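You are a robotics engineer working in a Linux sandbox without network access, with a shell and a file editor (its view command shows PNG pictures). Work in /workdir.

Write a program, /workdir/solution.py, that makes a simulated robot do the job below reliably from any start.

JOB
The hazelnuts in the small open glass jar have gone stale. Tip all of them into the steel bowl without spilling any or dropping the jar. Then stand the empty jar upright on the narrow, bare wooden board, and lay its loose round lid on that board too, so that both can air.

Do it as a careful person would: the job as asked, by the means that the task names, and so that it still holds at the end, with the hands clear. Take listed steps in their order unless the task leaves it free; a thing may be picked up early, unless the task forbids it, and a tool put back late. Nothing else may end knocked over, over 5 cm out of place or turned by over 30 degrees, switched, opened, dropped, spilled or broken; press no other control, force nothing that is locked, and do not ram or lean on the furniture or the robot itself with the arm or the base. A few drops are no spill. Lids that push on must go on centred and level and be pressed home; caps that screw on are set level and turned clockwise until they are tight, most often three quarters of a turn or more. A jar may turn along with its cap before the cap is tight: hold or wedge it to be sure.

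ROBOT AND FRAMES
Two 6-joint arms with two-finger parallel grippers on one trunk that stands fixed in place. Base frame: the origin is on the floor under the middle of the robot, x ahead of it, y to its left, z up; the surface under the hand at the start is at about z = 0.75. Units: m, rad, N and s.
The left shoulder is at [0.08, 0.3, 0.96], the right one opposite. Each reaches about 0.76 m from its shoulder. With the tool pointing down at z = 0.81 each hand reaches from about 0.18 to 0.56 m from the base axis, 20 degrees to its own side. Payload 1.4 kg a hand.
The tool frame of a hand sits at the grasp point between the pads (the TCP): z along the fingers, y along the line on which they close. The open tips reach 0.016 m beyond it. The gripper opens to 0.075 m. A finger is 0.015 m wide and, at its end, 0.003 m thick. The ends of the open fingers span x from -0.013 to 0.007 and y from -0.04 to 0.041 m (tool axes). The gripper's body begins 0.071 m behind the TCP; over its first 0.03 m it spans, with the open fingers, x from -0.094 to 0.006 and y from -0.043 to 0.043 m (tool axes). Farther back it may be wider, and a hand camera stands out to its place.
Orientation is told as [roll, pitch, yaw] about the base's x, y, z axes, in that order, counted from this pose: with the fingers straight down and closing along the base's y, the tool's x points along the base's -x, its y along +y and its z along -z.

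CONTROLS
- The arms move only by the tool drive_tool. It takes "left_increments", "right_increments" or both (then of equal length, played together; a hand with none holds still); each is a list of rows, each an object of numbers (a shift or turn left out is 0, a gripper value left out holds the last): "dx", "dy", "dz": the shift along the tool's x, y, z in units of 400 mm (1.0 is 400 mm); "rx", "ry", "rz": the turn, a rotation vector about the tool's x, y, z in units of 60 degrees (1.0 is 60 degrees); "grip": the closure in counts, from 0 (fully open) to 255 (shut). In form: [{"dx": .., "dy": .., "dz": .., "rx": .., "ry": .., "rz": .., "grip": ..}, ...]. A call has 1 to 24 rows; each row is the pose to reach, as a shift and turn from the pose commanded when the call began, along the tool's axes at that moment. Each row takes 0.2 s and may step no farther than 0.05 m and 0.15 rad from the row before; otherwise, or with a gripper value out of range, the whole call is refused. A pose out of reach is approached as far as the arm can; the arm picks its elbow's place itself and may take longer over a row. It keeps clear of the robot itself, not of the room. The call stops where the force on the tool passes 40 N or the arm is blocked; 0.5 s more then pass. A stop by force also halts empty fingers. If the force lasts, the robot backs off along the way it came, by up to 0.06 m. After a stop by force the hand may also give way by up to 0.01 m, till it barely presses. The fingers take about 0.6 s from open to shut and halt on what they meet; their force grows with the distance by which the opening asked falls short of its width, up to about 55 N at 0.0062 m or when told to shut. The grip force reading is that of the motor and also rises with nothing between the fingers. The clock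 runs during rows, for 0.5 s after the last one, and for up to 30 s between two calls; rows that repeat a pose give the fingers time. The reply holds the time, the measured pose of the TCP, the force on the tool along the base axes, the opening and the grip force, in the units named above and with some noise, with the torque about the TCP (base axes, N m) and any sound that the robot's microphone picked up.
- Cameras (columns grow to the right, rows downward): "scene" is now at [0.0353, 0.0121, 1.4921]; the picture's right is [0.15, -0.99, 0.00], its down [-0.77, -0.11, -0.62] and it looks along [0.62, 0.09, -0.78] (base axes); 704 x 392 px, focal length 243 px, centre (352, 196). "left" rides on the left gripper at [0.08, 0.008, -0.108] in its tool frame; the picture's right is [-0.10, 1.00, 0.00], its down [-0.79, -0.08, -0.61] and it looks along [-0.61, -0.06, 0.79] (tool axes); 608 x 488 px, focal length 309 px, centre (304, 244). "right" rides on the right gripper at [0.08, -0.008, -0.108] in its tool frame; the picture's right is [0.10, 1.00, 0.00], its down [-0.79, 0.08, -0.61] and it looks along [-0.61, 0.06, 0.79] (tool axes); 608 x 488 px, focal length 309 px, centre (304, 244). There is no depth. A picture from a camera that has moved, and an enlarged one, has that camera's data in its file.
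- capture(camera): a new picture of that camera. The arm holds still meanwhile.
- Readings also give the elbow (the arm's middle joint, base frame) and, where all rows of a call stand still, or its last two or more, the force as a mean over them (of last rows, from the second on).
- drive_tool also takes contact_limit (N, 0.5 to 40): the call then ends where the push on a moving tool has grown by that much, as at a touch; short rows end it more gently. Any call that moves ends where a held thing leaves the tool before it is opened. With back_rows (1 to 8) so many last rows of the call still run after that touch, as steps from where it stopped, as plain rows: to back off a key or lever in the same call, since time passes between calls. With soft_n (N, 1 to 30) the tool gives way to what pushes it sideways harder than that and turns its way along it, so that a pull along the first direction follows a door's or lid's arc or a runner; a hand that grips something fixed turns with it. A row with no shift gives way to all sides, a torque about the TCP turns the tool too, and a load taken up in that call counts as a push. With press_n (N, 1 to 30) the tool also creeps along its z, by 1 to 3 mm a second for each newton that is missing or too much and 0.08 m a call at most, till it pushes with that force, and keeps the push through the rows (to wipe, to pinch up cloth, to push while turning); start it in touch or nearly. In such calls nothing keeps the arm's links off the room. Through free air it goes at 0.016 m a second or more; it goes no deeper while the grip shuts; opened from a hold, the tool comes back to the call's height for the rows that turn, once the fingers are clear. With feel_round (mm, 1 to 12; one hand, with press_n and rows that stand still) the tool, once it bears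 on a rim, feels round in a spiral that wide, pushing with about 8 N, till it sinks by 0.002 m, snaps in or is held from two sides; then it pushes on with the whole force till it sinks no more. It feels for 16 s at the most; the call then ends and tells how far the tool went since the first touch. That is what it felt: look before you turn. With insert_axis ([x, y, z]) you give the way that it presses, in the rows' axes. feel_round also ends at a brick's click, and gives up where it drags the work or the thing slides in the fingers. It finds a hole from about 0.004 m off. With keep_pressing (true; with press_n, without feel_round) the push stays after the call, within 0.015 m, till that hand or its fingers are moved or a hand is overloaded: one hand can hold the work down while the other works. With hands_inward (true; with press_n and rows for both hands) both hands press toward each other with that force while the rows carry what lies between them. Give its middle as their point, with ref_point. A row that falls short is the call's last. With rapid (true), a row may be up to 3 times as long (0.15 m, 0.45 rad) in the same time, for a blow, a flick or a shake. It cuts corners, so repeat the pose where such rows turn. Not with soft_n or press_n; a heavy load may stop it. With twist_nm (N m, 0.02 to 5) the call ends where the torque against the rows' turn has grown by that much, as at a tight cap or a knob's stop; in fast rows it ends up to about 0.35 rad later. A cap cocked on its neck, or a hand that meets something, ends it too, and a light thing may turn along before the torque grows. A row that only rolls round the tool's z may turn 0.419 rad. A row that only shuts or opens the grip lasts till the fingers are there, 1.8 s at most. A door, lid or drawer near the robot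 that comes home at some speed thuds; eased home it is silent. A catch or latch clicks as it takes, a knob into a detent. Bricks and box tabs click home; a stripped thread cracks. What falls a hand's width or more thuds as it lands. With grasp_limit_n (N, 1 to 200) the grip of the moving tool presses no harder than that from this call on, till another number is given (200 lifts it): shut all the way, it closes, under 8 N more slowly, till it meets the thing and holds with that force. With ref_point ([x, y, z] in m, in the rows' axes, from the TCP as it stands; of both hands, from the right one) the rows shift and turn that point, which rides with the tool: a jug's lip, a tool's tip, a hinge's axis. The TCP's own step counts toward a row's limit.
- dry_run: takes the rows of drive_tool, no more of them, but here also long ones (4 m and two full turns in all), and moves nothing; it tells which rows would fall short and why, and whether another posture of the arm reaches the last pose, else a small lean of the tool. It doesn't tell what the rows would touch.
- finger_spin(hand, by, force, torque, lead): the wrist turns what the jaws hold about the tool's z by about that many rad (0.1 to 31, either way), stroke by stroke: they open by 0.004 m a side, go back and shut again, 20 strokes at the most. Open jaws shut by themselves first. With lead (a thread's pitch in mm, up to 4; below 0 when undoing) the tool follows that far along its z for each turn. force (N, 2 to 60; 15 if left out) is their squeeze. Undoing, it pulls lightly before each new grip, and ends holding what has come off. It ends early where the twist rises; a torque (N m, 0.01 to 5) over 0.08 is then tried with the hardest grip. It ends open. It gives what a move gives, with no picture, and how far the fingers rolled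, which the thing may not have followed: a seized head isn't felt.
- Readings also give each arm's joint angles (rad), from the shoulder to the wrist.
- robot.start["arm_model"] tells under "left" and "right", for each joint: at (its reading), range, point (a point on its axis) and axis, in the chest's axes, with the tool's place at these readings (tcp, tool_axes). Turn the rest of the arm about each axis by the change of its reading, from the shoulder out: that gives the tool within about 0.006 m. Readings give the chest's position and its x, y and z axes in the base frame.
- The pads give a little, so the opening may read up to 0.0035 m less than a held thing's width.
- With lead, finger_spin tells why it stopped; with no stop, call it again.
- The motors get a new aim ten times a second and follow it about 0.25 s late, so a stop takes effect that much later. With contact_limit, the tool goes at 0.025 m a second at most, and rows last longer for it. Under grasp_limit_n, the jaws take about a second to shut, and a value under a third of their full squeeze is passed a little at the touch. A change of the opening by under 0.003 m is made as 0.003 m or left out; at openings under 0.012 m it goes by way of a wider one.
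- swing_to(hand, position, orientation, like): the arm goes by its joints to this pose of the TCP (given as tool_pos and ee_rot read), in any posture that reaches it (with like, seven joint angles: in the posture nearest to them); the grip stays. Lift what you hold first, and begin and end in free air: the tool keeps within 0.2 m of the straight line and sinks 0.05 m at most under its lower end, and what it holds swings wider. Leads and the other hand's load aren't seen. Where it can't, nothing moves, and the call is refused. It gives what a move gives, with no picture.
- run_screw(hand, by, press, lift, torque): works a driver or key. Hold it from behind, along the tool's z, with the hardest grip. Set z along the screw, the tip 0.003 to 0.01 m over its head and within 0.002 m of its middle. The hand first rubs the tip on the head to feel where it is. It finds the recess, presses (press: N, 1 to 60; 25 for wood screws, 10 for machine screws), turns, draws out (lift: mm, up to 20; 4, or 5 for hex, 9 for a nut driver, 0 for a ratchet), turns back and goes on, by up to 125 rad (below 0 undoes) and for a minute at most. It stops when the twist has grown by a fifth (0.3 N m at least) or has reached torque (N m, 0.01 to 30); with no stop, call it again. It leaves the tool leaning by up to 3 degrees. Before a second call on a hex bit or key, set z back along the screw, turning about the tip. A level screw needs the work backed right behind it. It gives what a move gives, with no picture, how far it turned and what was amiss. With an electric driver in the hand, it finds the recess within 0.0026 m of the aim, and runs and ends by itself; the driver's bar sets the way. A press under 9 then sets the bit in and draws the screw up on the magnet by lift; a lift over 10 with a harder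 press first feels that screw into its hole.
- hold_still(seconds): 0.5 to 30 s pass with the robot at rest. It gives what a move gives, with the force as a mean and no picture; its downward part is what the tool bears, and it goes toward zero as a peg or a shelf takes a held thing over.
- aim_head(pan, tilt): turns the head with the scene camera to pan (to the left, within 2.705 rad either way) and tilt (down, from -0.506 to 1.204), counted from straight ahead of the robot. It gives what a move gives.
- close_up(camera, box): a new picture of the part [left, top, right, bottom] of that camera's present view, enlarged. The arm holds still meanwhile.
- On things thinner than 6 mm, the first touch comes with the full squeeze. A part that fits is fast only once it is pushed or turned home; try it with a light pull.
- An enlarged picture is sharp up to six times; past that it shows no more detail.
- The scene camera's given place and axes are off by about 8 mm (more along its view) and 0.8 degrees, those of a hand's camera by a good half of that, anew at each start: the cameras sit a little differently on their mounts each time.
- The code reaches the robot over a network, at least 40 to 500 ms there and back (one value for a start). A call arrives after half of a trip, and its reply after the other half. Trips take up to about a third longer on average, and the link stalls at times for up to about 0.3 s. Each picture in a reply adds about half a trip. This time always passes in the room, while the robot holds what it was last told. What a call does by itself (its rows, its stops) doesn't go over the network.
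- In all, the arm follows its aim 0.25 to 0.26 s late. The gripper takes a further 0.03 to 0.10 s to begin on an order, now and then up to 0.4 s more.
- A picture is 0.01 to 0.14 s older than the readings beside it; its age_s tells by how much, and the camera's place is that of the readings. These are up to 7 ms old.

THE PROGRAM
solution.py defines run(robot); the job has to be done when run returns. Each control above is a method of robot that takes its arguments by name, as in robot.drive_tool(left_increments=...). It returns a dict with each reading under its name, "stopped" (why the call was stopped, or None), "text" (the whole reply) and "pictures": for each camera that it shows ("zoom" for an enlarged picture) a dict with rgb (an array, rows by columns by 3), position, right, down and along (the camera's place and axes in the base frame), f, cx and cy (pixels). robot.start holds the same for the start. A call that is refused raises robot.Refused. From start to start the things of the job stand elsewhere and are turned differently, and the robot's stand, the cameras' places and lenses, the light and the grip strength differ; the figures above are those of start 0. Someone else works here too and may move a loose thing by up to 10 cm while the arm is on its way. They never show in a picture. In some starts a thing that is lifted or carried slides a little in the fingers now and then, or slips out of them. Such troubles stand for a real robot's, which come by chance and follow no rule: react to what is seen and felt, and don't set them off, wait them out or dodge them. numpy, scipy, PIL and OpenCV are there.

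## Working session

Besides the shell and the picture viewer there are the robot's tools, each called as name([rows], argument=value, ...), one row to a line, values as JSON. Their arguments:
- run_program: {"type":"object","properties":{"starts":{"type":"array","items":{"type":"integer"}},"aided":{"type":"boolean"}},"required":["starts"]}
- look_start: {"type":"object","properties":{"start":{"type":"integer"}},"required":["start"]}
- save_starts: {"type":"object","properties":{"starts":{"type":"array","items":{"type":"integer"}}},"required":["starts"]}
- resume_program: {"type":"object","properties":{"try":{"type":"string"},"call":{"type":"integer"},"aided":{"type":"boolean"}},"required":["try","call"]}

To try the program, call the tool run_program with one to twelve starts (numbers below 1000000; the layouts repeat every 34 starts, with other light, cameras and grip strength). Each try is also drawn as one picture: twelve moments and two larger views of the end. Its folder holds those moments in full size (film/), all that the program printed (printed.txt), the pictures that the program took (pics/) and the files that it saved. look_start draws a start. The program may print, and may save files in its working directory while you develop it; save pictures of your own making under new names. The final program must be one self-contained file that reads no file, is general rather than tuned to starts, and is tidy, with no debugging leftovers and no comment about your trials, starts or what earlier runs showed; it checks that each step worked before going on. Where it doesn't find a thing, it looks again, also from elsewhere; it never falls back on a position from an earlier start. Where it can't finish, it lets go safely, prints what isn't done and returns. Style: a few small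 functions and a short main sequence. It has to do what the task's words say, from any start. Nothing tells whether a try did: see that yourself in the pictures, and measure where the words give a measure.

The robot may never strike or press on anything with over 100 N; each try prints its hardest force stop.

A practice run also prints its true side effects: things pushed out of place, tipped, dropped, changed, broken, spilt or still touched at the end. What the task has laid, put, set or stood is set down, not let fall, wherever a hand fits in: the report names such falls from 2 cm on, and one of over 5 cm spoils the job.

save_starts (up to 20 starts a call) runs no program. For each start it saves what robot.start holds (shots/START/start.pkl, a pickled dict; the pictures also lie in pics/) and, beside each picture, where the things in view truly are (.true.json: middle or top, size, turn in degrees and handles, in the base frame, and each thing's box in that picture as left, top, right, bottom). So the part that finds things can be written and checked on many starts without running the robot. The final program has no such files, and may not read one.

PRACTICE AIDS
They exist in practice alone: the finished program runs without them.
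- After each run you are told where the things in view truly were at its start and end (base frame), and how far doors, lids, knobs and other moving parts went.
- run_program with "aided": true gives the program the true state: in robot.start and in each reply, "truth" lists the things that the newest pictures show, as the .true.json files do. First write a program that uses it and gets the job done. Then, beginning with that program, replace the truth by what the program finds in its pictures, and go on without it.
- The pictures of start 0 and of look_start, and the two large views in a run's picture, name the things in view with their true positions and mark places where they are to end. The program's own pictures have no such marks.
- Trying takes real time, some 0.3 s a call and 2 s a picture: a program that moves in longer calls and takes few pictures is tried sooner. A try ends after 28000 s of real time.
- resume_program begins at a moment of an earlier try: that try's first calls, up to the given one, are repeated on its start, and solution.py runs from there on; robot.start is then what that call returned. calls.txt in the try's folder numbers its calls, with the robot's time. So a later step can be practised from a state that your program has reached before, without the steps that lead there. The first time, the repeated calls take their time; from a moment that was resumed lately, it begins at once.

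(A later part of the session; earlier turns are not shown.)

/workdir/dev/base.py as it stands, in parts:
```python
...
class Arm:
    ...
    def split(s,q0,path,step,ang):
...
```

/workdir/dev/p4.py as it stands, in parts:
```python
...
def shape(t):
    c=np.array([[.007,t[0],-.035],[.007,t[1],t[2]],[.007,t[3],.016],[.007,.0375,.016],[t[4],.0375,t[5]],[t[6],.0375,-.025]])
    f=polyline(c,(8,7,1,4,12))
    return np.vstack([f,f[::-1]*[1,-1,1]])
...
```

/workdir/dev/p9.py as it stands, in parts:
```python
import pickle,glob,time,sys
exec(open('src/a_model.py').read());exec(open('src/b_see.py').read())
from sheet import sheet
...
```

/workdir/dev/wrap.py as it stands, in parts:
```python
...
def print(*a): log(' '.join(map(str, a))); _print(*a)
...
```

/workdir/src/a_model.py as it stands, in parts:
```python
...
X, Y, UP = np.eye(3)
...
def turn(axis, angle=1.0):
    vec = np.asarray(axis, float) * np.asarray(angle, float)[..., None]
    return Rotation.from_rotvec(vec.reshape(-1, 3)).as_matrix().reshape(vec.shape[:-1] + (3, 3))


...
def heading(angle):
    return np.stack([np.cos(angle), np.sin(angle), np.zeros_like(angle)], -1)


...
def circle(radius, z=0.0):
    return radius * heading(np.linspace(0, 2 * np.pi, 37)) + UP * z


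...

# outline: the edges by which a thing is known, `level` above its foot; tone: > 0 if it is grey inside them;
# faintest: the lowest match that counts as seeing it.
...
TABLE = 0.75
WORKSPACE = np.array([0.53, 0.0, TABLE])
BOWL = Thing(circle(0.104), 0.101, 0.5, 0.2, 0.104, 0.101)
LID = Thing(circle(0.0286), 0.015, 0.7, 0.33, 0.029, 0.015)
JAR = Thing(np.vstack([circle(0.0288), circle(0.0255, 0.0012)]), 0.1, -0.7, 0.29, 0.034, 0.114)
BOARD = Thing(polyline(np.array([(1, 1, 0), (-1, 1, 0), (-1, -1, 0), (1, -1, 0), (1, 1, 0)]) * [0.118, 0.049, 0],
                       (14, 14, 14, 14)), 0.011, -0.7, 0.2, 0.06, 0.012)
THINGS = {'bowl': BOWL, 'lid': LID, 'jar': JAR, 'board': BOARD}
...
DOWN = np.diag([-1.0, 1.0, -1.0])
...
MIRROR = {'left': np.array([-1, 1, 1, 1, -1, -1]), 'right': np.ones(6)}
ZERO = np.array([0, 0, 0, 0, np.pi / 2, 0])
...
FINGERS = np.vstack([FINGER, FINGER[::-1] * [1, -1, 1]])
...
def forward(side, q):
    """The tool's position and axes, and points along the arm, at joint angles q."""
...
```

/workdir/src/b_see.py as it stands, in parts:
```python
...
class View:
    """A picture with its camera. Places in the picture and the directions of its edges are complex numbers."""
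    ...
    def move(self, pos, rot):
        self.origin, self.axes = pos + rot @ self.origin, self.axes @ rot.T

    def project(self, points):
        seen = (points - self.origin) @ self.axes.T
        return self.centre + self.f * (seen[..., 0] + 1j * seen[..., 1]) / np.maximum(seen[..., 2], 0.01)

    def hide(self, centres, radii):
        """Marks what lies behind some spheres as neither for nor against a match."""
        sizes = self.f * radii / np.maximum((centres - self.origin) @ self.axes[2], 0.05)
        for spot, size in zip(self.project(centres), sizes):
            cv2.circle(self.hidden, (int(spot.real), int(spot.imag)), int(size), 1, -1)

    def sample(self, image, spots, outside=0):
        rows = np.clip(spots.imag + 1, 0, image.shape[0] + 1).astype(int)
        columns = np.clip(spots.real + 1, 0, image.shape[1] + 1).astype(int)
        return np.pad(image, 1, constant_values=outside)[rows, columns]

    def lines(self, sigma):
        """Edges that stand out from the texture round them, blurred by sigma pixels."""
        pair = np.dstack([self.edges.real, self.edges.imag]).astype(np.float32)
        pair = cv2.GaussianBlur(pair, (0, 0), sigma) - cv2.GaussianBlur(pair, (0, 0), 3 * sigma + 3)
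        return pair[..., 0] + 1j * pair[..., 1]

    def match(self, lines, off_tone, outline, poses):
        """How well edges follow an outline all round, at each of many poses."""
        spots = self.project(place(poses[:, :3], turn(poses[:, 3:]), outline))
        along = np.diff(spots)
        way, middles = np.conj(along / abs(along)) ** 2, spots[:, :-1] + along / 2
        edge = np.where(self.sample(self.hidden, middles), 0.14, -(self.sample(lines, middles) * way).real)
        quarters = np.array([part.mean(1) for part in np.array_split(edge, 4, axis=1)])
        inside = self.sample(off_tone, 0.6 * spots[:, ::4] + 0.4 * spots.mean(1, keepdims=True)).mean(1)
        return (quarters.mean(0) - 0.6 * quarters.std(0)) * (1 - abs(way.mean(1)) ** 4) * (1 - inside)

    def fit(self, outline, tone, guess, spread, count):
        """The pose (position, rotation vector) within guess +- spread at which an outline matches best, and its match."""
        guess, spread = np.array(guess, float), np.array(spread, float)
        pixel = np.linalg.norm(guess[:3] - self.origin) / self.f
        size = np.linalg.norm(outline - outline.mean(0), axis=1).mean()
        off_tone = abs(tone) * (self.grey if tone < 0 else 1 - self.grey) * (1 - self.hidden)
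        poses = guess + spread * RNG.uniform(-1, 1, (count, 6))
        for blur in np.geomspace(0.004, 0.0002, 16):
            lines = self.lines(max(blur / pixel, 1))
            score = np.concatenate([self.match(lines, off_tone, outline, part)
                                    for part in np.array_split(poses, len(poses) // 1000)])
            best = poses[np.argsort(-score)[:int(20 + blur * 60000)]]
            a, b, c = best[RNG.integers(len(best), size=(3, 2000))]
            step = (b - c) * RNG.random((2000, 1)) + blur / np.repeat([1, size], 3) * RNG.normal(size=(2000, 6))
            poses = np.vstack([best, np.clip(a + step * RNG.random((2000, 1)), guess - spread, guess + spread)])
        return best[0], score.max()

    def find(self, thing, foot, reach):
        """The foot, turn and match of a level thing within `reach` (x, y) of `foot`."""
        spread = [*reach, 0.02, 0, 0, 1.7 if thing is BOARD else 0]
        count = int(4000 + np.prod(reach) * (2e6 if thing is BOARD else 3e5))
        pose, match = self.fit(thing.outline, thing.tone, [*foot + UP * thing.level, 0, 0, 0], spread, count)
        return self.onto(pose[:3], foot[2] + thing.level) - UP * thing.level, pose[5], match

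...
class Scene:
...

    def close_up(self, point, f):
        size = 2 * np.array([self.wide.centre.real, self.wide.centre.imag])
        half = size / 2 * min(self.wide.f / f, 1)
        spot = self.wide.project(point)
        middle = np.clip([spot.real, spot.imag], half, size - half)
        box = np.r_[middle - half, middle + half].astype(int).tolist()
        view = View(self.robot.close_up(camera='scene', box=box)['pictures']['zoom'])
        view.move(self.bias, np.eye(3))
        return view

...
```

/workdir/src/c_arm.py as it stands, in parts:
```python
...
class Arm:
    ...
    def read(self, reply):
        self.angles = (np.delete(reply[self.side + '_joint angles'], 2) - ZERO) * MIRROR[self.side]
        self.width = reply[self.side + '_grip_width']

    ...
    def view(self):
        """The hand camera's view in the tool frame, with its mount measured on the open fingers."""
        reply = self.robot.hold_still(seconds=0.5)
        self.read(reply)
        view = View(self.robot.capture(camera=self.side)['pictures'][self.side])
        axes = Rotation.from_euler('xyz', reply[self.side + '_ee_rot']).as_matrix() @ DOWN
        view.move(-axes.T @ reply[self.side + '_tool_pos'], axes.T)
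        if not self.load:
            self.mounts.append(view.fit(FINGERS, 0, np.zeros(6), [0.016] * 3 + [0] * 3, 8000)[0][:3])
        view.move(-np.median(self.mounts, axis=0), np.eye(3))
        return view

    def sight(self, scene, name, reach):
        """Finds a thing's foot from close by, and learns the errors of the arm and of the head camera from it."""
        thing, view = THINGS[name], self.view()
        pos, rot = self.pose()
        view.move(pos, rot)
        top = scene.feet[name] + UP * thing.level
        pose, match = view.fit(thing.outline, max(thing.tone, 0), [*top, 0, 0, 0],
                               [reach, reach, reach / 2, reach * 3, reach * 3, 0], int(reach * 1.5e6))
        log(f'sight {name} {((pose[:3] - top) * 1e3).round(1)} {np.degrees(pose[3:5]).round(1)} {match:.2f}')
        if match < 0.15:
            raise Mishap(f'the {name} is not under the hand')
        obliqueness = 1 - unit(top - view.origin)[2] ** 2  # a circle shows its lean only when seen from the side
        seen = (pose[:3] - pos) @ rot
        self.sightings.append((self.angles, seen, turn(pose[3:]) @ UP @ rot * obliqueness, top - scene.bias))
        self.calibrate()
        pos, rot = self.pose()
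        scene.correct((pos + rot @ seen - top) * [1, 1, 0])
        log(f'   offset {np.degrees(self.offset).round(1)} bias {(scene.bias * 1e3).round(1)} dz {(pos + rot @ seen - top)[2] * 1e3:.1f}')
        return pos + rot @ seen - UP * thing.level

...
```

View /workdir/view/a.png

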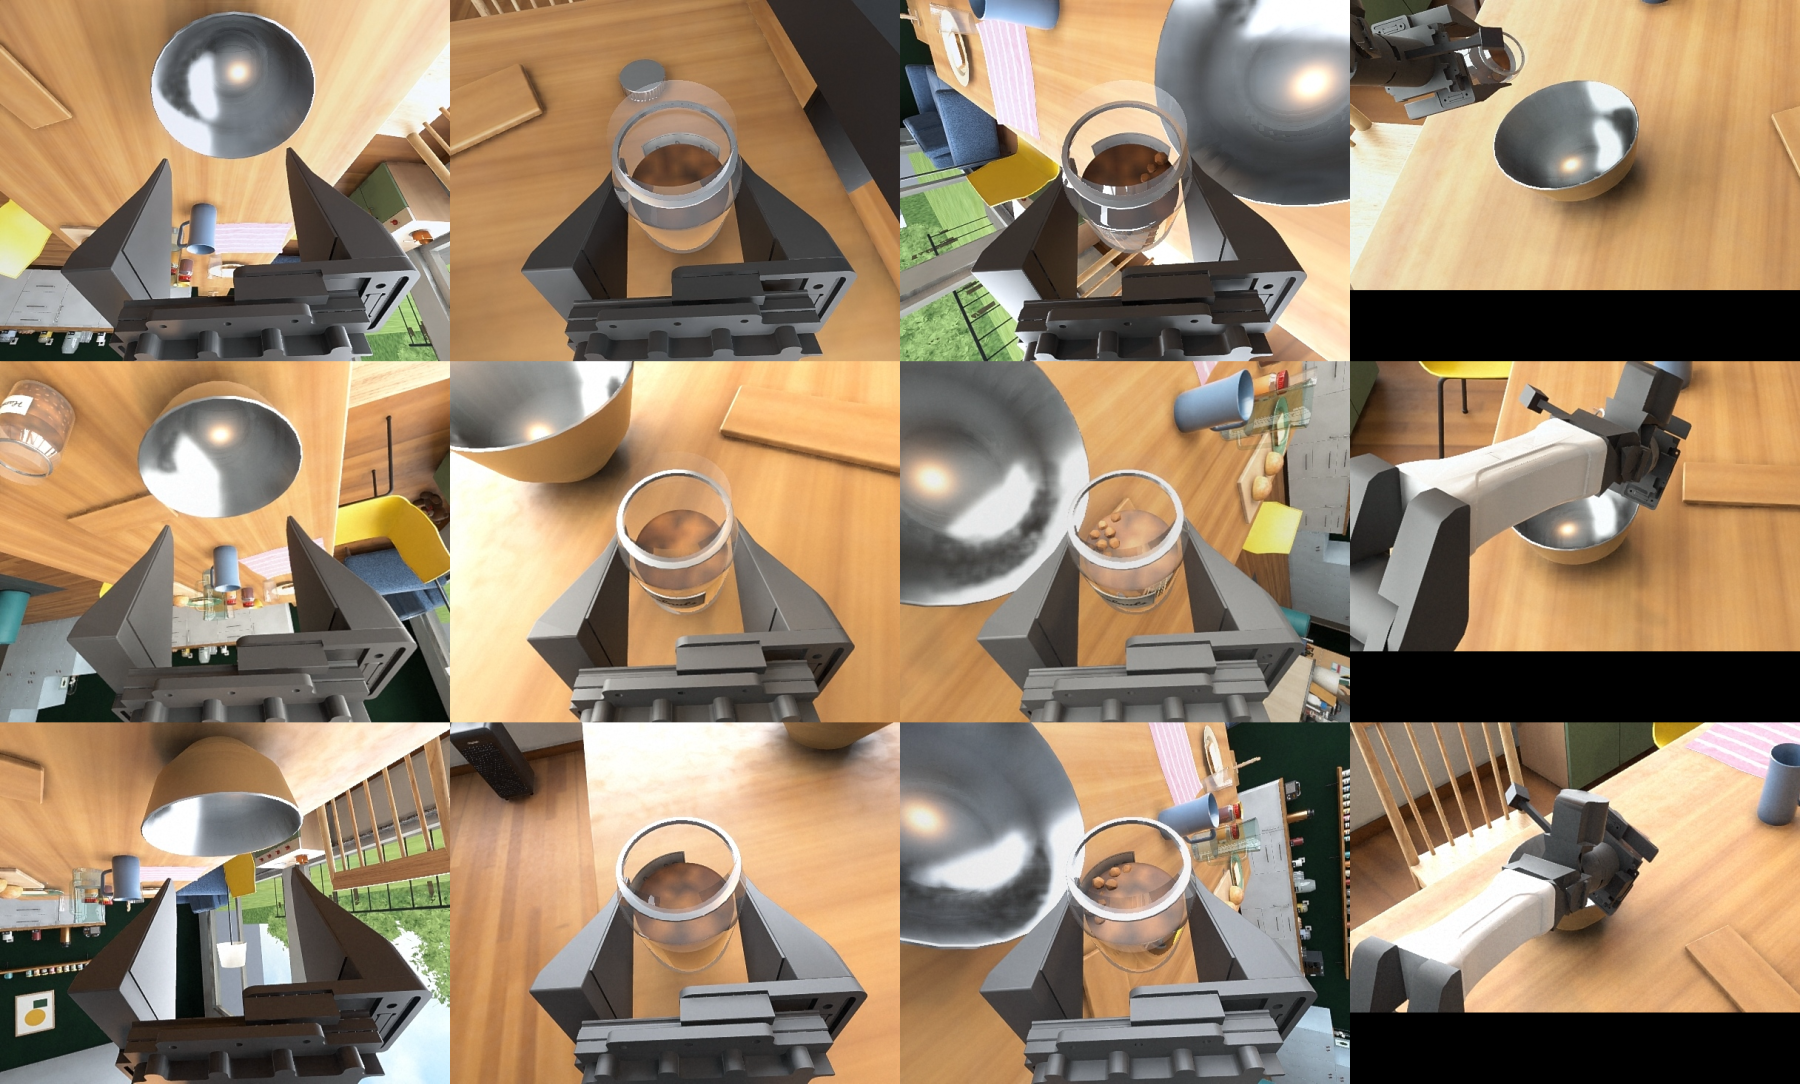

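```bash
cd /workdir; python - <<'E'
p='src/b_see.py'; s=open(p).read()
s=s.replace("edge = np.where(self.sample(self.hidden, middles), 0.14,","edge = np.where(self.sample(self.hidden, middles, outside=1), 0.14,")
open(p,'w').write(s)
E
cat > dev/lib.py <<'E'
import sys,pickle,glob,time
for f in('a_model','b_see','c_arm','d_plan'): exec(open(f'/workdir/src/{f}.py').read())
def log(t): pass
np.set_printoptions(precision=3,suppress=True,linewidth=190)
def dirs(args): return sorted(sum([glob.glob('/workdir/runs/'+a+('*' if 'start' not in a else '')) for a in args],[]),key=lambda d:(d.split('/')[-1][:3],int(d.split('start')[1])))
def calls(d): return pickle.load(open(d+'/calls.pkl','rb'))
def pic(c):
    p=dict(list(c['pics'].values())[0]); p['rgb']=cv2.imdecode(p['rgb'],1); return p
def angles(r,side): return (np.delete(r[side+'_joint angles'],2)-ZERO)*MIRROR[side]
def tool_view(C,i):
    side=C[i]['kw']['camera']; r=C[i-1]['read']; v=View(pic(C[i]))
    axes=Rotation.from_euler('xyz',r[side+'_ee_rot']).as_matrix()@DOWN
    v.move(-axes.T@r[side+'_tool_pos'],axes.T); return v
def mount(C,side):
    m=[tool_view(C,i).fit(FINGERS,0,np.zeros(6),[.016]*3+[0]*3,8000)[0][:3] for i,c in enumerate(C) if c['name']=='capture' and c['kw']['camera']==side and not c['held']][:3]
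    return np.median(m,0)
def sheet(ims,cols,out='view/a.png',w=None):
    H=max(i.shape[0] for i in ims); W=max(i.shape[1] for i in ims)
    ims=[np.pad(i,((0,H-i.shape[0]),(0,W-i.shape[1]),(0,0))) for i in ims]
    ims+=[ims[0]*0]*(-len(ims)%cols)
    a=np.vstack([np.hstack(ims[k:k+cols]) for k in range(0,len(ims),cols)])
    if w: a=cv2.resize(a,None,fx=w/a.shape[1],fy=w/a.shape[1],interpolation=cv2.INTER_AREA)
    cv2.imwrite('/workdir/'+out,a[...,::-1])
E
cat > dev/p10.py <<'E'
exec(open('/workdir/dev/lib.py').read())
import re
for d in dirs(['013']):
    C=calls(d); idx=[i for i,c in enumerate(C) if c['name']=='capture' and c['kw']['camera']!='scene' and c['held']]
    side=C[idx[0]]['kw']['camera']; m=mount(C,side); load,off=C[idx[1]]['held'][side]
    out=[]
    for i in idx:
        v=tool_view(C,i); v.move(-m,np.eye(3)); foot,axis=load[2:4]
        lean=Rotation.align_vectors([axis],[UP])[0]
        pose,sc=v.fit(JAR.outline,0,[*(foot+axis*JAR.level),*lean.as_rotvec()],[.015]*3+[.15]*3,20000)
        ax=turn(pose[3:])@UP
        out.append(f'{sc:.2f}{((pose[:3]-foot-axis*JAR.level)*1e3).round(0)}{np.degrees(np.arccos(ax@axis)):.0f}')
    print(d[-11:],*out)
    v=tool_view(C,idx[1]); v.move(-m,np.eye(3)); v.move(*forward(side,angles(C[idx[1]-1]['read'],side)+off)[:2])
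    b=np.array(C[idx[1]]['truth']['bowl']['centre'])*[1,1,0]+UP*.851
    pose,sc=v.fit(BOWL.outline,BOWL.tone,[*b,0,0,0],[.03,.03,.01,0,0,0],4000); b0=pose[:3]
    print('    bowl',round(sc,2),((b0-b)*1e3).round(0),[[round(float(v.fit(BOWL.outline,BOWL.tone,[*(b0+r*heading(a)),0,0,0],[.02,.02,.01,0,0,0],4000)[1]),2) for a in np.arange(0,6.2,np.pi/3)] for r in (.05,.09)])
E
python dev/p10.py
```

```text
/013_start0 0.30[ 1. -1.  1.]1 0.29[0. 1. 1.]0 0.26[-0.  1. -1.]5 0.20[-6.  2.  4.]11 0.33[-2.  1.  2.]1
    bowl 0.19 [14. -8. -0.] [[0.12, 0.13, 0.12, 0.14, 0.11, 0.11], [0.11, 0.11, 0.12, 0.13, 0.14, 0.08]]
/013_start4 0.23[-2.  1. -2.]4 0.31[-0.  2. -4.]2 0.26[-2.  2. -2.]2 0.30[-1.  1. -2.]3 0.34[-1.  1. -2.]2
    bowl 0.18 [-6. -3.  3.] [[0.11, 0.13, 0.11, 0.13, 0.1, 0.11], [0.09, 0.09, 0.08, 0.12, 0.13, 0.12]]
/013_start5 0.21[-2.  0.  6.]4 0.28[-1. -0. -2.]3 0.29[-2.  0. -1.]3 0.27[-1.  0. -1.]4 0.30[ 1. -0. -2.]1
    bowl 0.17 [3. 4. 7.] [[0.1, 0.09, 0.12, 0.13, 0.09, 0.11], [0.1, 0.09, 0.09, 0.12, 0.13, 0.12]]
/013_start6 0.21[-2.  1.  0.]9 0.25[-2. -0. -8.]2 0.30[-3. -1. -7.]1 0.34[-2. -1. -8.]1 0.30[-4. -1. -6.]2
    bowl 0.21 [-5.  8. -0.] [[0.12, 0.1, 0.11, 0.13, 0.13, 0.12], [0.08, 0.08, 0.11, 0.12, 0.13, 0.1]]
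013_start13 0.24[-2.  0.  1.]5 0.29[-3. -1.  0.]2 0.25[-6. -1.  2.]1 0.27[-3. -1.  1.]2 0.30[-4. -0.  2.]2
    bowl 0.2 [ 17. -10.   2.] [[0.13, 0.11, 0.12, 0.14, 0.13, 0.1], [0.1, 0.12, 0.12, 0.14, 0.14, 0.1]]
013_start16 0.29[-2.  0. -1.]3 0.26[-3.  1.  0.]2 0.30[-3.  1.  0.]2 0.25[-4.  1. -0.]7 0.31[-3. -1.  1.]1
    bowl 0.2 [-3. 10.  6.] [[0.11, 0.12, 0.14, 0.13, 0.07, 0.12], [0.09, 0.12, 0.12, 0.12, 0.1, 0.04]]
013_start18 0.31[-2. -0. -3.]3 0.29[-3. -0. -1.]2 0.31[-3. -0. -1.]2 0.29[-2. -1. -2.]2 0.30[-2. -1. -2.]1
    bowl 0.16 [ 0. 12.  6.] [[0.11, 0.13, 0.14, 0.09, 0.11, 0.07], [0.1, 0.12, 0.13, 0.1, 0.07, 0.06]]
013_start25 0.30[-1. -1. -2.]1 0.30[-3. -0.  0.]4 0.32[-3. -0. -0.]2 0.22[-7.  1.  3.]11 0.31[-3. -2. -0.]2
    bowl 0.19 [ 2. -5.  6.] [[0.13, 0.13, 0.12, 0.14, 0.12, 0.12], [0.13, 0.13, 0.12, 0.13, 0.1, 0.07]]
```

```bash
cd /workdir; python - <<'E'
p='src/b_see.py'; s=open(p).read()
s=s.replace("""        edge = np.where(self.sample(self.hidden, middles, outside=1), 0.14, -(self.sample(lines, middles) * way).real)
""","""        hidden = self.sample(self.hidden, middles, outside=1)
        edge = -(self.sample(lines, middles) * way).real * (1 - hidden)
        edge += hidden * np.minimum(0.5 * edge.sum(1) / ((1 - hidden).sum(1) + 3), 0.16)[:, None]
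""")
open(p,'w').write(s)
E
cat > dev/p11.py <<'E'
exec(open('/workdir/dev/lib.py').read())
ims=[]
def nuts(v,pose):
    spots=v.project(pose[:3]+circle(0.022)@turn(pose[3:]).T)
    mouth=cv2.fillConvexPoly(np.zeros_like(v.hidden),np.c_[spots.real,spots.imag].astype(np.int32),1)
    brown=cv2.erode(((v.warmth>0.25)).astype(np.uint8),np.ones((7,7)))
    m=(mouth*brown*(abs(v.edges)>0.6))
    return m,m.sum()/mouth.sum()
for d in dirs(['011','012','013']):
    C=calls(d); idx=[i for i,c in enumerate(C) if c['name']=='capture' and c['kw']['camera']!='scene' and c['held']]
    side=C[idx[0]]['kw']['camera']; m=mount(C,side); out=[]
    for i in idx[-2:]:
        load,off=C[i]['held'][side]
        v=tool_view(C,i); v.move(-m,np.eye(3)); foot,axis=load[2:4]
        lean=Rotation.align_vectors([axis],[UP])[0]
        pose,sc=v.fit(JAR.outline,0,[*(foot+axis*JAR.level),*lean.as_rotvec()],[.015]*3+[.15]*3,20000)
        mk,n=nuts(v,pose); out.append(f"t{C[i]['truth']['jar']['tilt']} {sc:.2f} {n:.4f}")
        im=pic(C[i])['rgb'].copy(); im[mk>0]=(0,255,0); ims.append(im[100:320,200:420])
    print(d[-11:],*out)
    if '013' in d:
        load,off=C[idx[1]]['held'][side]
        v=tool_view(C,idx[1]); v.move(-m,np.eye(3)); v.move(*forward(side,angles(C[idx[1]-1]['read'],side)+off)[:2])
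        b=np.array(C[idx[1]]['truth']['bowl']['centre'])*[1,1,0]+UP*.851
        pose,sc=v.fit(BOWL.outline,BOWL.tone,[*b,0,0,0],[.03,.03,.01,0,0,0],4000); b0=pose[:3]
        print('    bowl',round(sc,2),((b0-b)*1e3).round(0),[[round(float(v.fit(BOWL.outline,BOWL.tone,[*(b0+r*heading(a)),0,0,0],[.02,.02,.01,0,0,0],4000)[1]),2) for a in np.arange(0,6.2,np.pi/3)] for r in (.05,.09)])
sheet(ims,8)
E
python dev/p11.py
```

```text
/011_start6 t157 0.33 0.0013
/012_start0 t165 0.27 0.0098
/012_start1 t161 0.29 0.0147
/012_start2 t159 0.30 0.0138
/012_start3 t160 0.29 0.0099
/012_start4 t157 0.28 0.0392
/012_start5 t160 0.20 0.0285
/012_start7 t162 0.29 0.0226
/012_start8 t162 0.30 0.0164
/012_start9 t163 0.31 0.0299
012_start16 t159 0.29 0.0046
012_start18 t159 0.36 0.0298
012_start23 t156 0.24 0.0515
/013_start0 t131 0.21 0.2530 t162 0.33 0.0128
    bowl 0.18 [ 15. -10.  -1.] [[0.07, 0.07, 0.06, 0.1, 0.03, 0.07], [0.06, 0.06, 0.04, 0.08, 0.06, 0.04]]
/013_start4 t130 0.30 0.2538 t160 0.34 0.0559
    bowl 0.19 [-6. -3.  3.] [[0.04, 0.1, 0.06, 0.09, 0.05, 0.03], [0.03, 0.07, 0.05, 0.09, 0.04, 0.04]]
/013_start5 t130 0.27 0.1972 t161 0.30 0.0384
    bowl 0.17 [6. 7. 5.] [[0.03, 0.04, 0.06, 0.08, 0.03, 0.03], [0.03, 0.07, 0.06, 0.06, 0.05, 0.04]]
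/013_start6 t127 0.35 0.2535 t159 0.31 0.0037
    bowl 0.22 [-5.  8.  0.] [[0.06, 0.08, 0.05, 0.06, 0.04, 0.05], [0.04, 0.08, 0.08, 0.05, 0.04, 0.05]]
013_start13 t129 0.27 0.2164 t159 0.29 0.0125
    bowl 0.21 [19. -9.  0.] [[0.07, 0.05, 0.07, 0.09, 0.04, 0.04], [0.05, 0.06, 0.09, 0.09, 0.04, 0.02]]
013_start16 t129 0.25 0.3137 t160 0.31 0.0062
    bowl 0.21 [-3. 10.  6.] [[0.06, 0.07, 0.07, 0.08, 0.03, 0.07], [0.04, 0.05, 0.05, 0.06, 0.05, 0.04]]
013_start18 t130 0.29 0.2535 t159 0.30 0.0129
    bowl 0.17 [-1. 11.  6.] [[0.06, 0.07, 0.09, 0.06, 0.06, 0.03], [0.03, 0.05, 0.06, 0.06, 0.07, 0.05]]
013_start25 t131 0.22 0.2332 t160 0.31 0.0823
    bowl 0.2 [ 2. -5.  6.] [[0.08, 0.08, 0.07, 0.08, 0.07, 0.11], [0.06, 0.05, 0.07, 0.06, 0.05, 0.07]]
```

View /workdir/view/a.png

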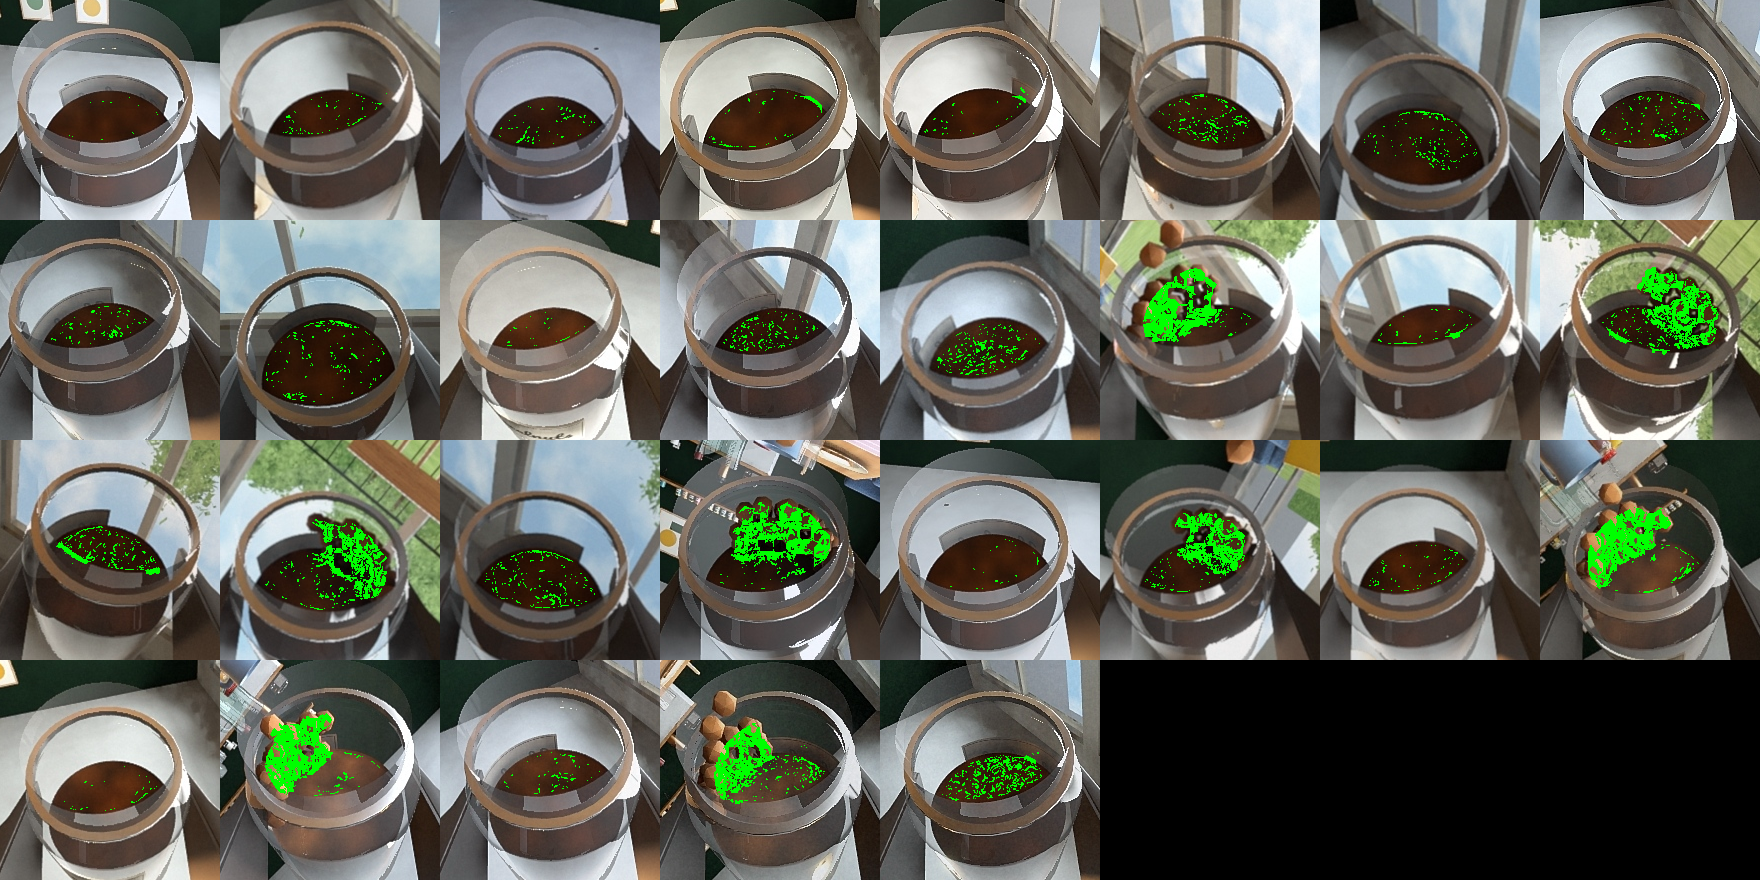

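```bash
cd /workdir; sed -i 's/m=(mouth\*brown\*(abs(v.edges)>0.6))/m=(mouth*brown*(abs(v.lines(1.5))>0.4))/; s/np.ones((7,7))/np.ones((11,11))/; s/^    if .013. in d:/    if 0:/' dev/p11.py; python dev/p11.py | tr '\n' '|'; cat > dev/p12.py <<'E'
exec(open('/workdir/dev/lib.py').read())
# overview pictures: best true and best false board score
import json
def overviews():
    for d in dirs(['011','012','013']):
        C=calls(d)
        o=[c for c in C if c['name']=='close_up' and pic(c)['f']<0.6*pic([c for c in C if c['name']=='close_up'][1])['f']]
        yield d[-11:],pic(o[0]),o[0]['truth'] 
        if len(o)>2: yield d[-11:]+'e',pic(o[-1]),o[-1]['truth']
for name,p,T in overviews():
    if 'board' not in T: print(name,'no truth'); continue
    b=np.r_[T['board']['centre'][:2],TABLE]; out=[]
    for k in (0,1):
        v=View(p)
        if k:
            v.grey=np.maximum(v.grey,cv2.dilate(np.clip(abs(v.lines(1))*4-0.8,0,1)/0.7,np.ones((3,3))).clip(0,1.4))
        for n in('bowl','lid','jar'):
            f=np.r_[T[n]['centre'][:2],T[n]['centre'][2]-THINGS[n].height/2]
            hs=np.linspace(0.01 if n!='bowl' else .08,THINGS[n].height-0.005,3)
            if n!='bowl': v.hide(f+UP*hs[:,None],np.full(3,THINGS[n].radius+.008))
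        t=v.find(BOARD,b,(.04,.04))[2]
        v.hide(b[None],np.array([0.0]))
        s=v.project(b); v.grey=v.grey.copy(); cv2.circle(v.grey,(int(s.real),int(s.imag)),int(p['f']*.09/.9),1.4,-1)
        f=v.find(BOARD,WORKSPACE,(.37,.6)); out.append(f'true {t:.2f} false {f[2]:.2f} {f[0][:2]}')
    print(name,*out,flush=True)
E
python dev/p12.py
```

```text
/011_start6 t157 0.33 0.0013|/012_start0 t165 0.27 0.0016|/012_start1 t161 0.29 0.0072|/012_start2 t159 0.30 0.0049|/012_start3 t160 0.29 0.0021|/012_start4 t157 0.28 0.0046|/012_start5 t160 0.20 0.0031|/012_start7 t162 0.29 0.0042|/012_start8 t162 0.30 0.0037|/012_start9 t163 0.31 0.0038|012_start16 t159 0.29 0.0006|012_start18 t159 0.36 0.0033|012_start23 t156 0.24 0.0065|/013_start0 t131 0.21 0.1164 t162 0.33 0.0038|/013_start4 t130 0.30 0.0971 t160 0.34 0.0146|/013_start5 t130 0.27 0.0871 t161 0.30 0.0073|/013_start6 t127 0.34 0.1109 t159 0.31 0.0023|013_start13 t129 0.27 0.0845 t159 0.30 0.0032|013_start16 t129 0.25 0.1597 t160 0.31 0.0021|013_start18 t130 0.29 0.1215 t159 0.30 0.0052|013_start25 t131 0.22 0.0805 t160 0.31 0.0040|/011_start6 true 0.41 false 0.19 [ 0.77  -0.451] true 0.39 false 0.16 [ 0.416 -0.387]
/011_start6e true 0.24 false 0.20 [ 0.605 -0.028] true 0.22 false 0.20 [ 0.605 -0.028]
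/012_start0 true 0.35 false 0.17 [0.888 0.443] true 0.32 false 0.16 [0.366 0.002]
/012_start0e true 0.27 false 0.21 [ 0.491 -0.258] true 0.24 false 0.21 [ 0.491 -0.258]
/012_start1 true 0.34 false 0.22 [0.886 0.492] true 0.32 false 0.18 [0.425 0.309]
/012_start1e true 0.21 false 0.21 [0.885 0.493] true 0.19 false 0.20 [0.422 0.316]
/012_start2 true 0.40 false 0.18 [ 0.301 -0.308] true 0.40 false 0.16 [ 0.235 -0.145]
/012_start2e true 0.26 false 0.27 [ 0.925 -0.308] true 0.24 false 0.21 [ 0.505 -0.047]
/012_start3 true 0.26 false 0.20 [0.796 0.525] true 0.26 false 0.14 [0.796 0.526]
/012_start3e true 0.19 false 0.17 [0.889 0.385] true 0.17 false 0.15 [ 0.519 -0.222]
/012_start4 true 0.29 false 0.19 [0.861 0.517] true 0.28 false 0.16 [ 0.335 -0.397]
/012_start4e true 0.23 false 0.20 [ 0.652 -0.257] true 0.20 false 0.20 [ 0.652 -0.257]
/012_start5 true 0.26 false 0.25 [0.817 0.507] true 0.25 false 0.16 [0.814 0.506]
/012_start5e true 0.22 false 0.24 [0.818 0.506] true 0.18 false 0.15 [ 0.291 -0.39 ]
/012_start7 true 0.40 false 0.18 [0.904 0.424] true 0.40 false 0.15 [0.755 0.487]
/012_start7e true 0.25 false 0.19 [0.907 0.426] true 0.19 false 0.17 [ 0.398 -0.196]
/012_start8 true 0.32 false 0.20 [ 0.904 -0.53 ] true 0.29 false 0.15 [ 0.227 -0.353]
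/012_start8e true 0.23 false 0.20 [ 0.905 -0.53 ] true 0.22 false 0.19 [ 0.73  -0.158]
/012_start9 true 0.37 false 0.25 [ 0.475 -0.583] true 0.37 false 0.25 [ 0.475 -0.583]
/012_start9e true 0.25 false 0.26 [ 0.475 -0.582] true 0.24 false 0.25 [ 0.475 -0.582]
012_start16 true 0.28 false 0.25 [0.819 0.369] true 0.27 false 0.16 [0.819 0.373]
012_start16e true 0.28 false 0.25 [0.818 0.369] true 0.28 false 0.24 [ 0.774 -0.166]
012_start18 true 0.32 false 0.23 [0.915 0.485] true 0.31 false 0.16 [0.814 0.479]
012_start18e true 0.21 false 0.21 [0.917 0.483] true 0.19 false 0.17 [ 0.634 -0.225]
012_start23 true 0.35 false 0.19 [ 0.636 -0.554] true 0.34 false 0.17 [ 0.417 -0.386]
012_start23e true 0.17 false 0.20 [ 0.459 -0.612] true 0.15 false 0.17 [ 0.453 -0.613]
/013_start0 true 0.34 false 0.16 [0.836 0.488] true 0.33 false 0.15 [0.367 0.001]
/013_start4 true 0.30 false 0.17 [0.859 0.515] true 0.29 false 0.16 [ 0.335 -0.396]
/013_start5 true 0.25 false 0.25 [0.817 0.506] true 0.24 false 0.16 [0.816 0.507]
/013_start6 true 0.42 false 0.21 [ 0.414 -0.388] true 0.40 false 0.19 [ 0.414 -0.388]
013_start13 true 0.33 false 0.17 [ 0.789 -0.496] true 0.32 false 0.15 [ 0.309 -0.573]
013_start16 true 0.28 false 0.25 [0.821 0.369] true 0.27 false 0.17 [0.819 0.373]
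013_start18 true 0.32 false 0.23 [0.915 0.485] true 0.31 false 0.16 [ 0.301 -0.476]
013_start25 true 0.31 false 0.18 [0.813 0.44 ] true 0.31 false 0.16 [0.814 0.441]
```

```bash
cd /workdir; cat > dev/p13.py <<'E'
exec(open('/workdir/dev/lib.py').read())
ims=[]
for s in (9,5,3):
    C=calls(f'runs/012_start{s}'); p=pic([c for c in C if c['name']=='close_up'][0]); v=View(p)
    im=p['rgb'].copy()
    if s==9:
        f=v.find(BOARD,np.array([.475,-.583,.75]),(.02,.02))
        sp=v.project(f[0]+UP*.011+BOARD.outline@turn(UP,f[1]).T); cv2.polylines(im,[np.c_[sp.real,sp.imag].astype(np.int32)],1,(0,255,0),1)
    ims+=[im,np.dstack([np.clip(abs(v.lines(1))*400,0,255).astype(np.uint8)]*3)]
sheet(ims,2)
E
python dev/p13.py
```

```text
(no output)
```

View /workdir/view/a.png

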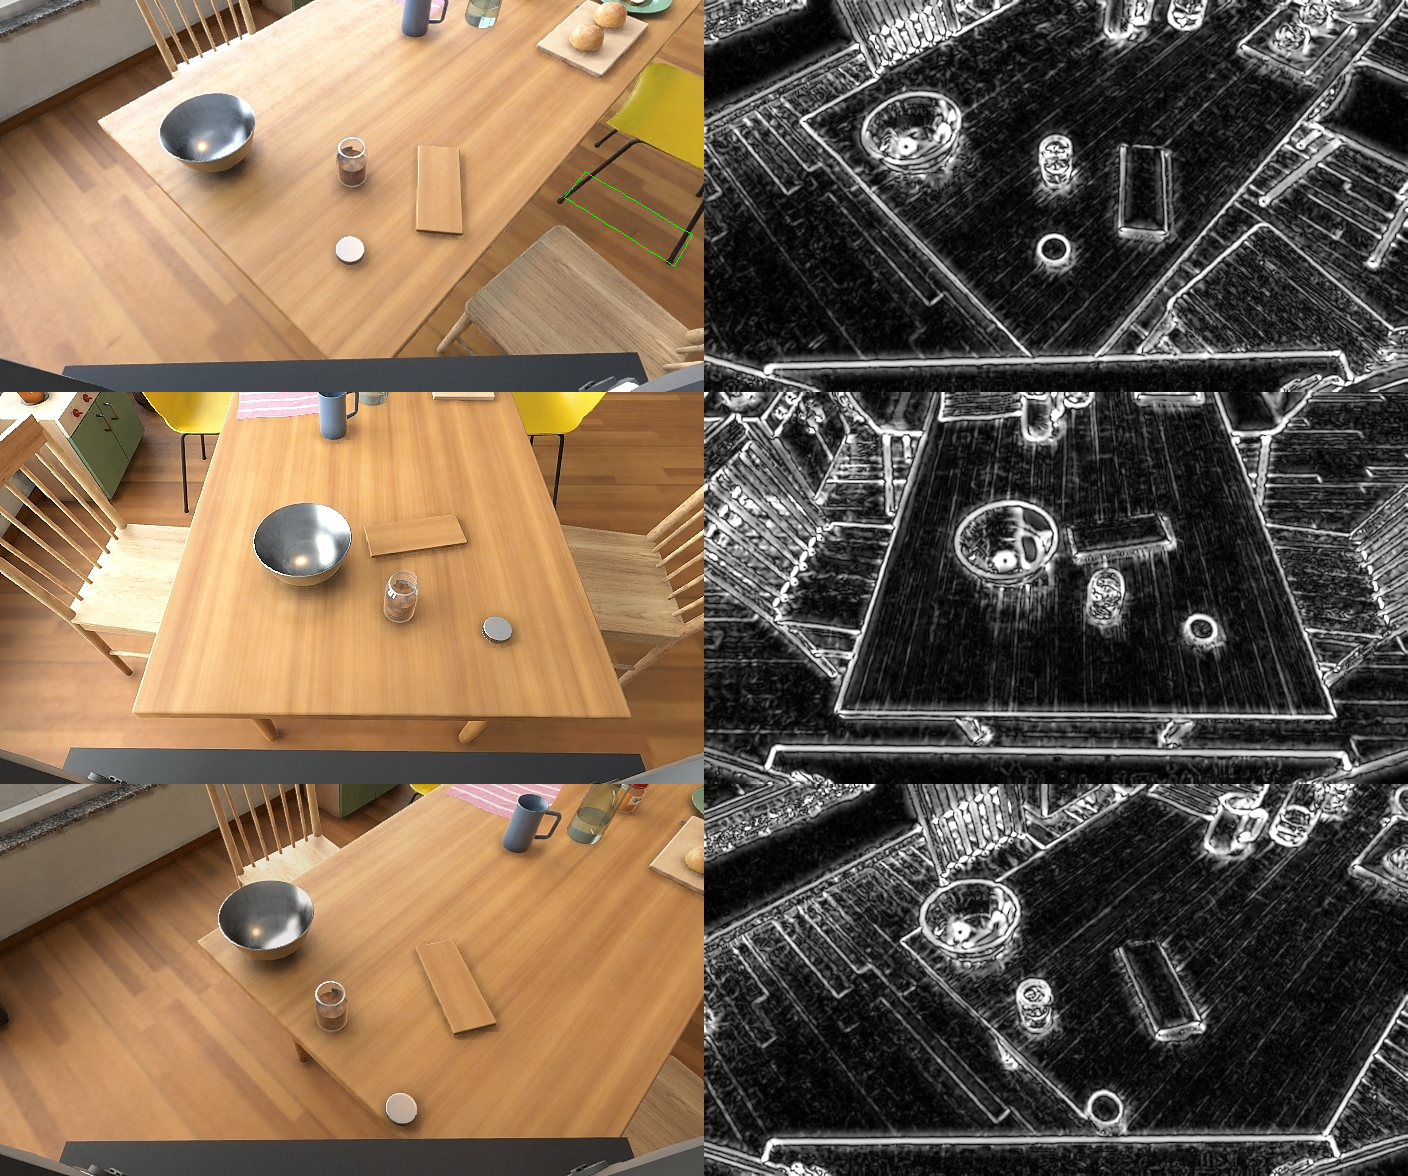

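```bash
cd /workdir; python - <<'E'
p='src/b_see.py'; s=open(p).read()
s=s.replace('''    def match(self, lines, off_tone, outline, poses):
        """How well edges follow an outline all round, at each of many poses."""''','''    def faults(self, tone):
        """What speaks against a thing of some tone, each with the scale of the outline at which to probe for it."""
        if tone == 'bare':
            clutter = cv2.dilate(np.clip(4 * abs(self.lines(1)) - 0.7, 0, 1), np.ones((5, 5)))
            return [(0.55, np.maximum(0.7 * self.grey, clutter)), (1.5, 0.7 * clutter)]
        return {'metal': [(0.6, 0.6 - 0.6 * self.grey)], 'clear': [(0.6, 0.7 * self.grey)], None: []}[tone]

    def match(self, lines, faults, outline, poses):
        """How well edges follow an outline all round, at each of many poses."""''')
s=s.replace('''        inside = self.sample(off_tone, 0.6 * spots[:, ::4] + 0.4 * spots.mean(1, keepdims=True)).mean(1)
        return (quarters.mean(0) - 0.6 * quarters.std(0)) * (1 - abs(way.mean(1)) ** 4) * (1 - inside)
''','''        score = (quarters.mean(0) - 0.6 * quarters.std(0)) * (1 - abs(way.mean(1)) ** 4)
        for scale, fault in faults:
            score *= 1 - self.sample(fault, scale * spots[:, ::3] + (1 - scale) * spots.mean(1, keepdims=True)).mean(1)
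        return score
''')
s=s.replace('''        off_tone = abs(tone) * (self.grey if tone < 0 else 1 - self.grey) * (1 - self.hidden)
''','''        faults = [(scale, fault * (1 - self.hidden)) for scale, fault in self.faults(tone)]
''').replace("self.match(lines, off_tone, outline, part)","self.match(lines, faults, outline, part)")
open(p,'w').write(s)
p='src/a_model.py'; s=open(p).read()
s=s.replace("tone: > 0 if it is grey inside them;","tone: how it looks inside them;")
s=s.replace("0.101, 0.5, 0.2,","0.101, 'metal', 0.2,").replace("0.015, 0.7, 0.33","0.015, 'metal', 0.33").replace("0.1, -0.7, 0.29","0.1, 'clear', 0.29").replace("0.011, -0.7, 0.2,","0.011, 'bare', 0.2,")
open(p,'w').write(s)
p='src/c_arm.py'; s=open(p).read()
s=s.replace("view.fit(FINGERS, 0,","view.fit(FINGERS, None,").replace("max(thing.tone, 0)","None if thing is JAR else thing.tone")
open(p,'w').write(s)
E
sed -i 's/fit(FINGERS,0,/fit(FINGERS,None,/' dev/lib.py
cat > dev/p12.py <<'E'
exec(open('/workdir/dev/lib.py').read())
def overviews():
    for d in dirs(['011','012','013_start13','013_start25']):
        C=calls(d); cu=[c for c in C if c['name']=='close_up']
        o=[c for c in cu if list(c['pics'].values())[0]['f']<0.7*list(cu[1]['pics'].values())[0]['f']]
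        yield d[-11:],pic(o[0]),o[0]['truth'] 
        if len(o)>2: yield d[-11:]+'e',pic(o[-1]),o[-1]['truth']
for name,p,T in overviews():
    b=np.r_[T['board']['centre'][:2],TABLE]; out=[]
    v=View(p)
    for n in('bowl','lid','jar'):
        f=np.r_[T[n]['centre'][:2],T[n]['centre'][2]-THINGS[n].height/2]
        hs=np.linspace(0.01 if n!='bowl' else .08,THINGS[n].height-0.005,3)
        v.hide(f+UP*hs[:,None],np.full(3,THINGS[n].radius+.008))
    t=v.find(BOARD,b,(.04,.04))[2]
    v.hide(b+heading(np.radians(T['board']['yaw']))*np.array([[-.08],[0],[.08]]),np.full(3,0.1))
    f=v.find(BOARD,WORKSPACE,(.37,.6)); print(name,f'true {t:.2f} false {f[2]:.2f} {f[0][:2]}',flush=True)
E
python dev/p12.py
```

```text
/011_start6 true 0.36 false 0.17 [0.675 0.42 ]
/011_start6e true 0.20 false 0.17 [0.671 0.419]
/012_start0 true 0.27 false 0.17 [0.706 0.238]
/012_start0e true 0.22 false 0.18 [0.706 0.238]
/012_start1 true 0.28 false 0.15 [0.607 0.248]
/012_start1e true 0.17 false 0.15 [0.675 0.264]
/012_start2 true 0.34 false 0.16 [0.542 0.539]
/012_start2e true 0.23 false 0.16 [0.54  0.538]
/012_start3 true 0.24 false 0.17 [0.692 0.25 ]
/012_start3e true 0.16 false 0.17 [0.691 0.25 ]
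/012_start4 true 0.27 false 0.16 [0.584 0.205]
/012_start4e true 0.20 false 0.13 [0.662 0.282]
/012_start5 true 0.20 false 0.11 [ 0.641 -0.084]
/012_start5e true 0.14 false 0.13 [ 0.291 -0.39 ]
/012_start7 true 0.39 false 0.15 [0.742 0.289]
/012_start7e true 0.19 false 0.15 [0.737 0.288]
/012_start8 true 0.25 false 0.16 [ 0.726 -0.096]
/012_start8e true 0.19 false 0.16 [0.638 0.286]
/012_start9 true 0.35 false 0.16 [0.762 0.356]
/012_start9e true 0.21 false 0.16 [0.766 0.357]
012_start16 true 0.20 false 0.15 [0.743 0.151]
012_start16e true 0.22 false 0.14 [0.743 0.145]
012_start18 true 0.28 false 0.15 [0.884 0.086]
012_start18e true 0.16 false 0.16 [0.896 0.086]
012_start23 true 0.28 false 0.15 [0.698 0.288]
012_start23e true 0.13 false 0.15 [0.704 0.249]
013_start13 true 0.27 false 0.16 [0.765 0.358]
013_start25 true 0.31 false 0.16 [0.773 0.25 ]
```

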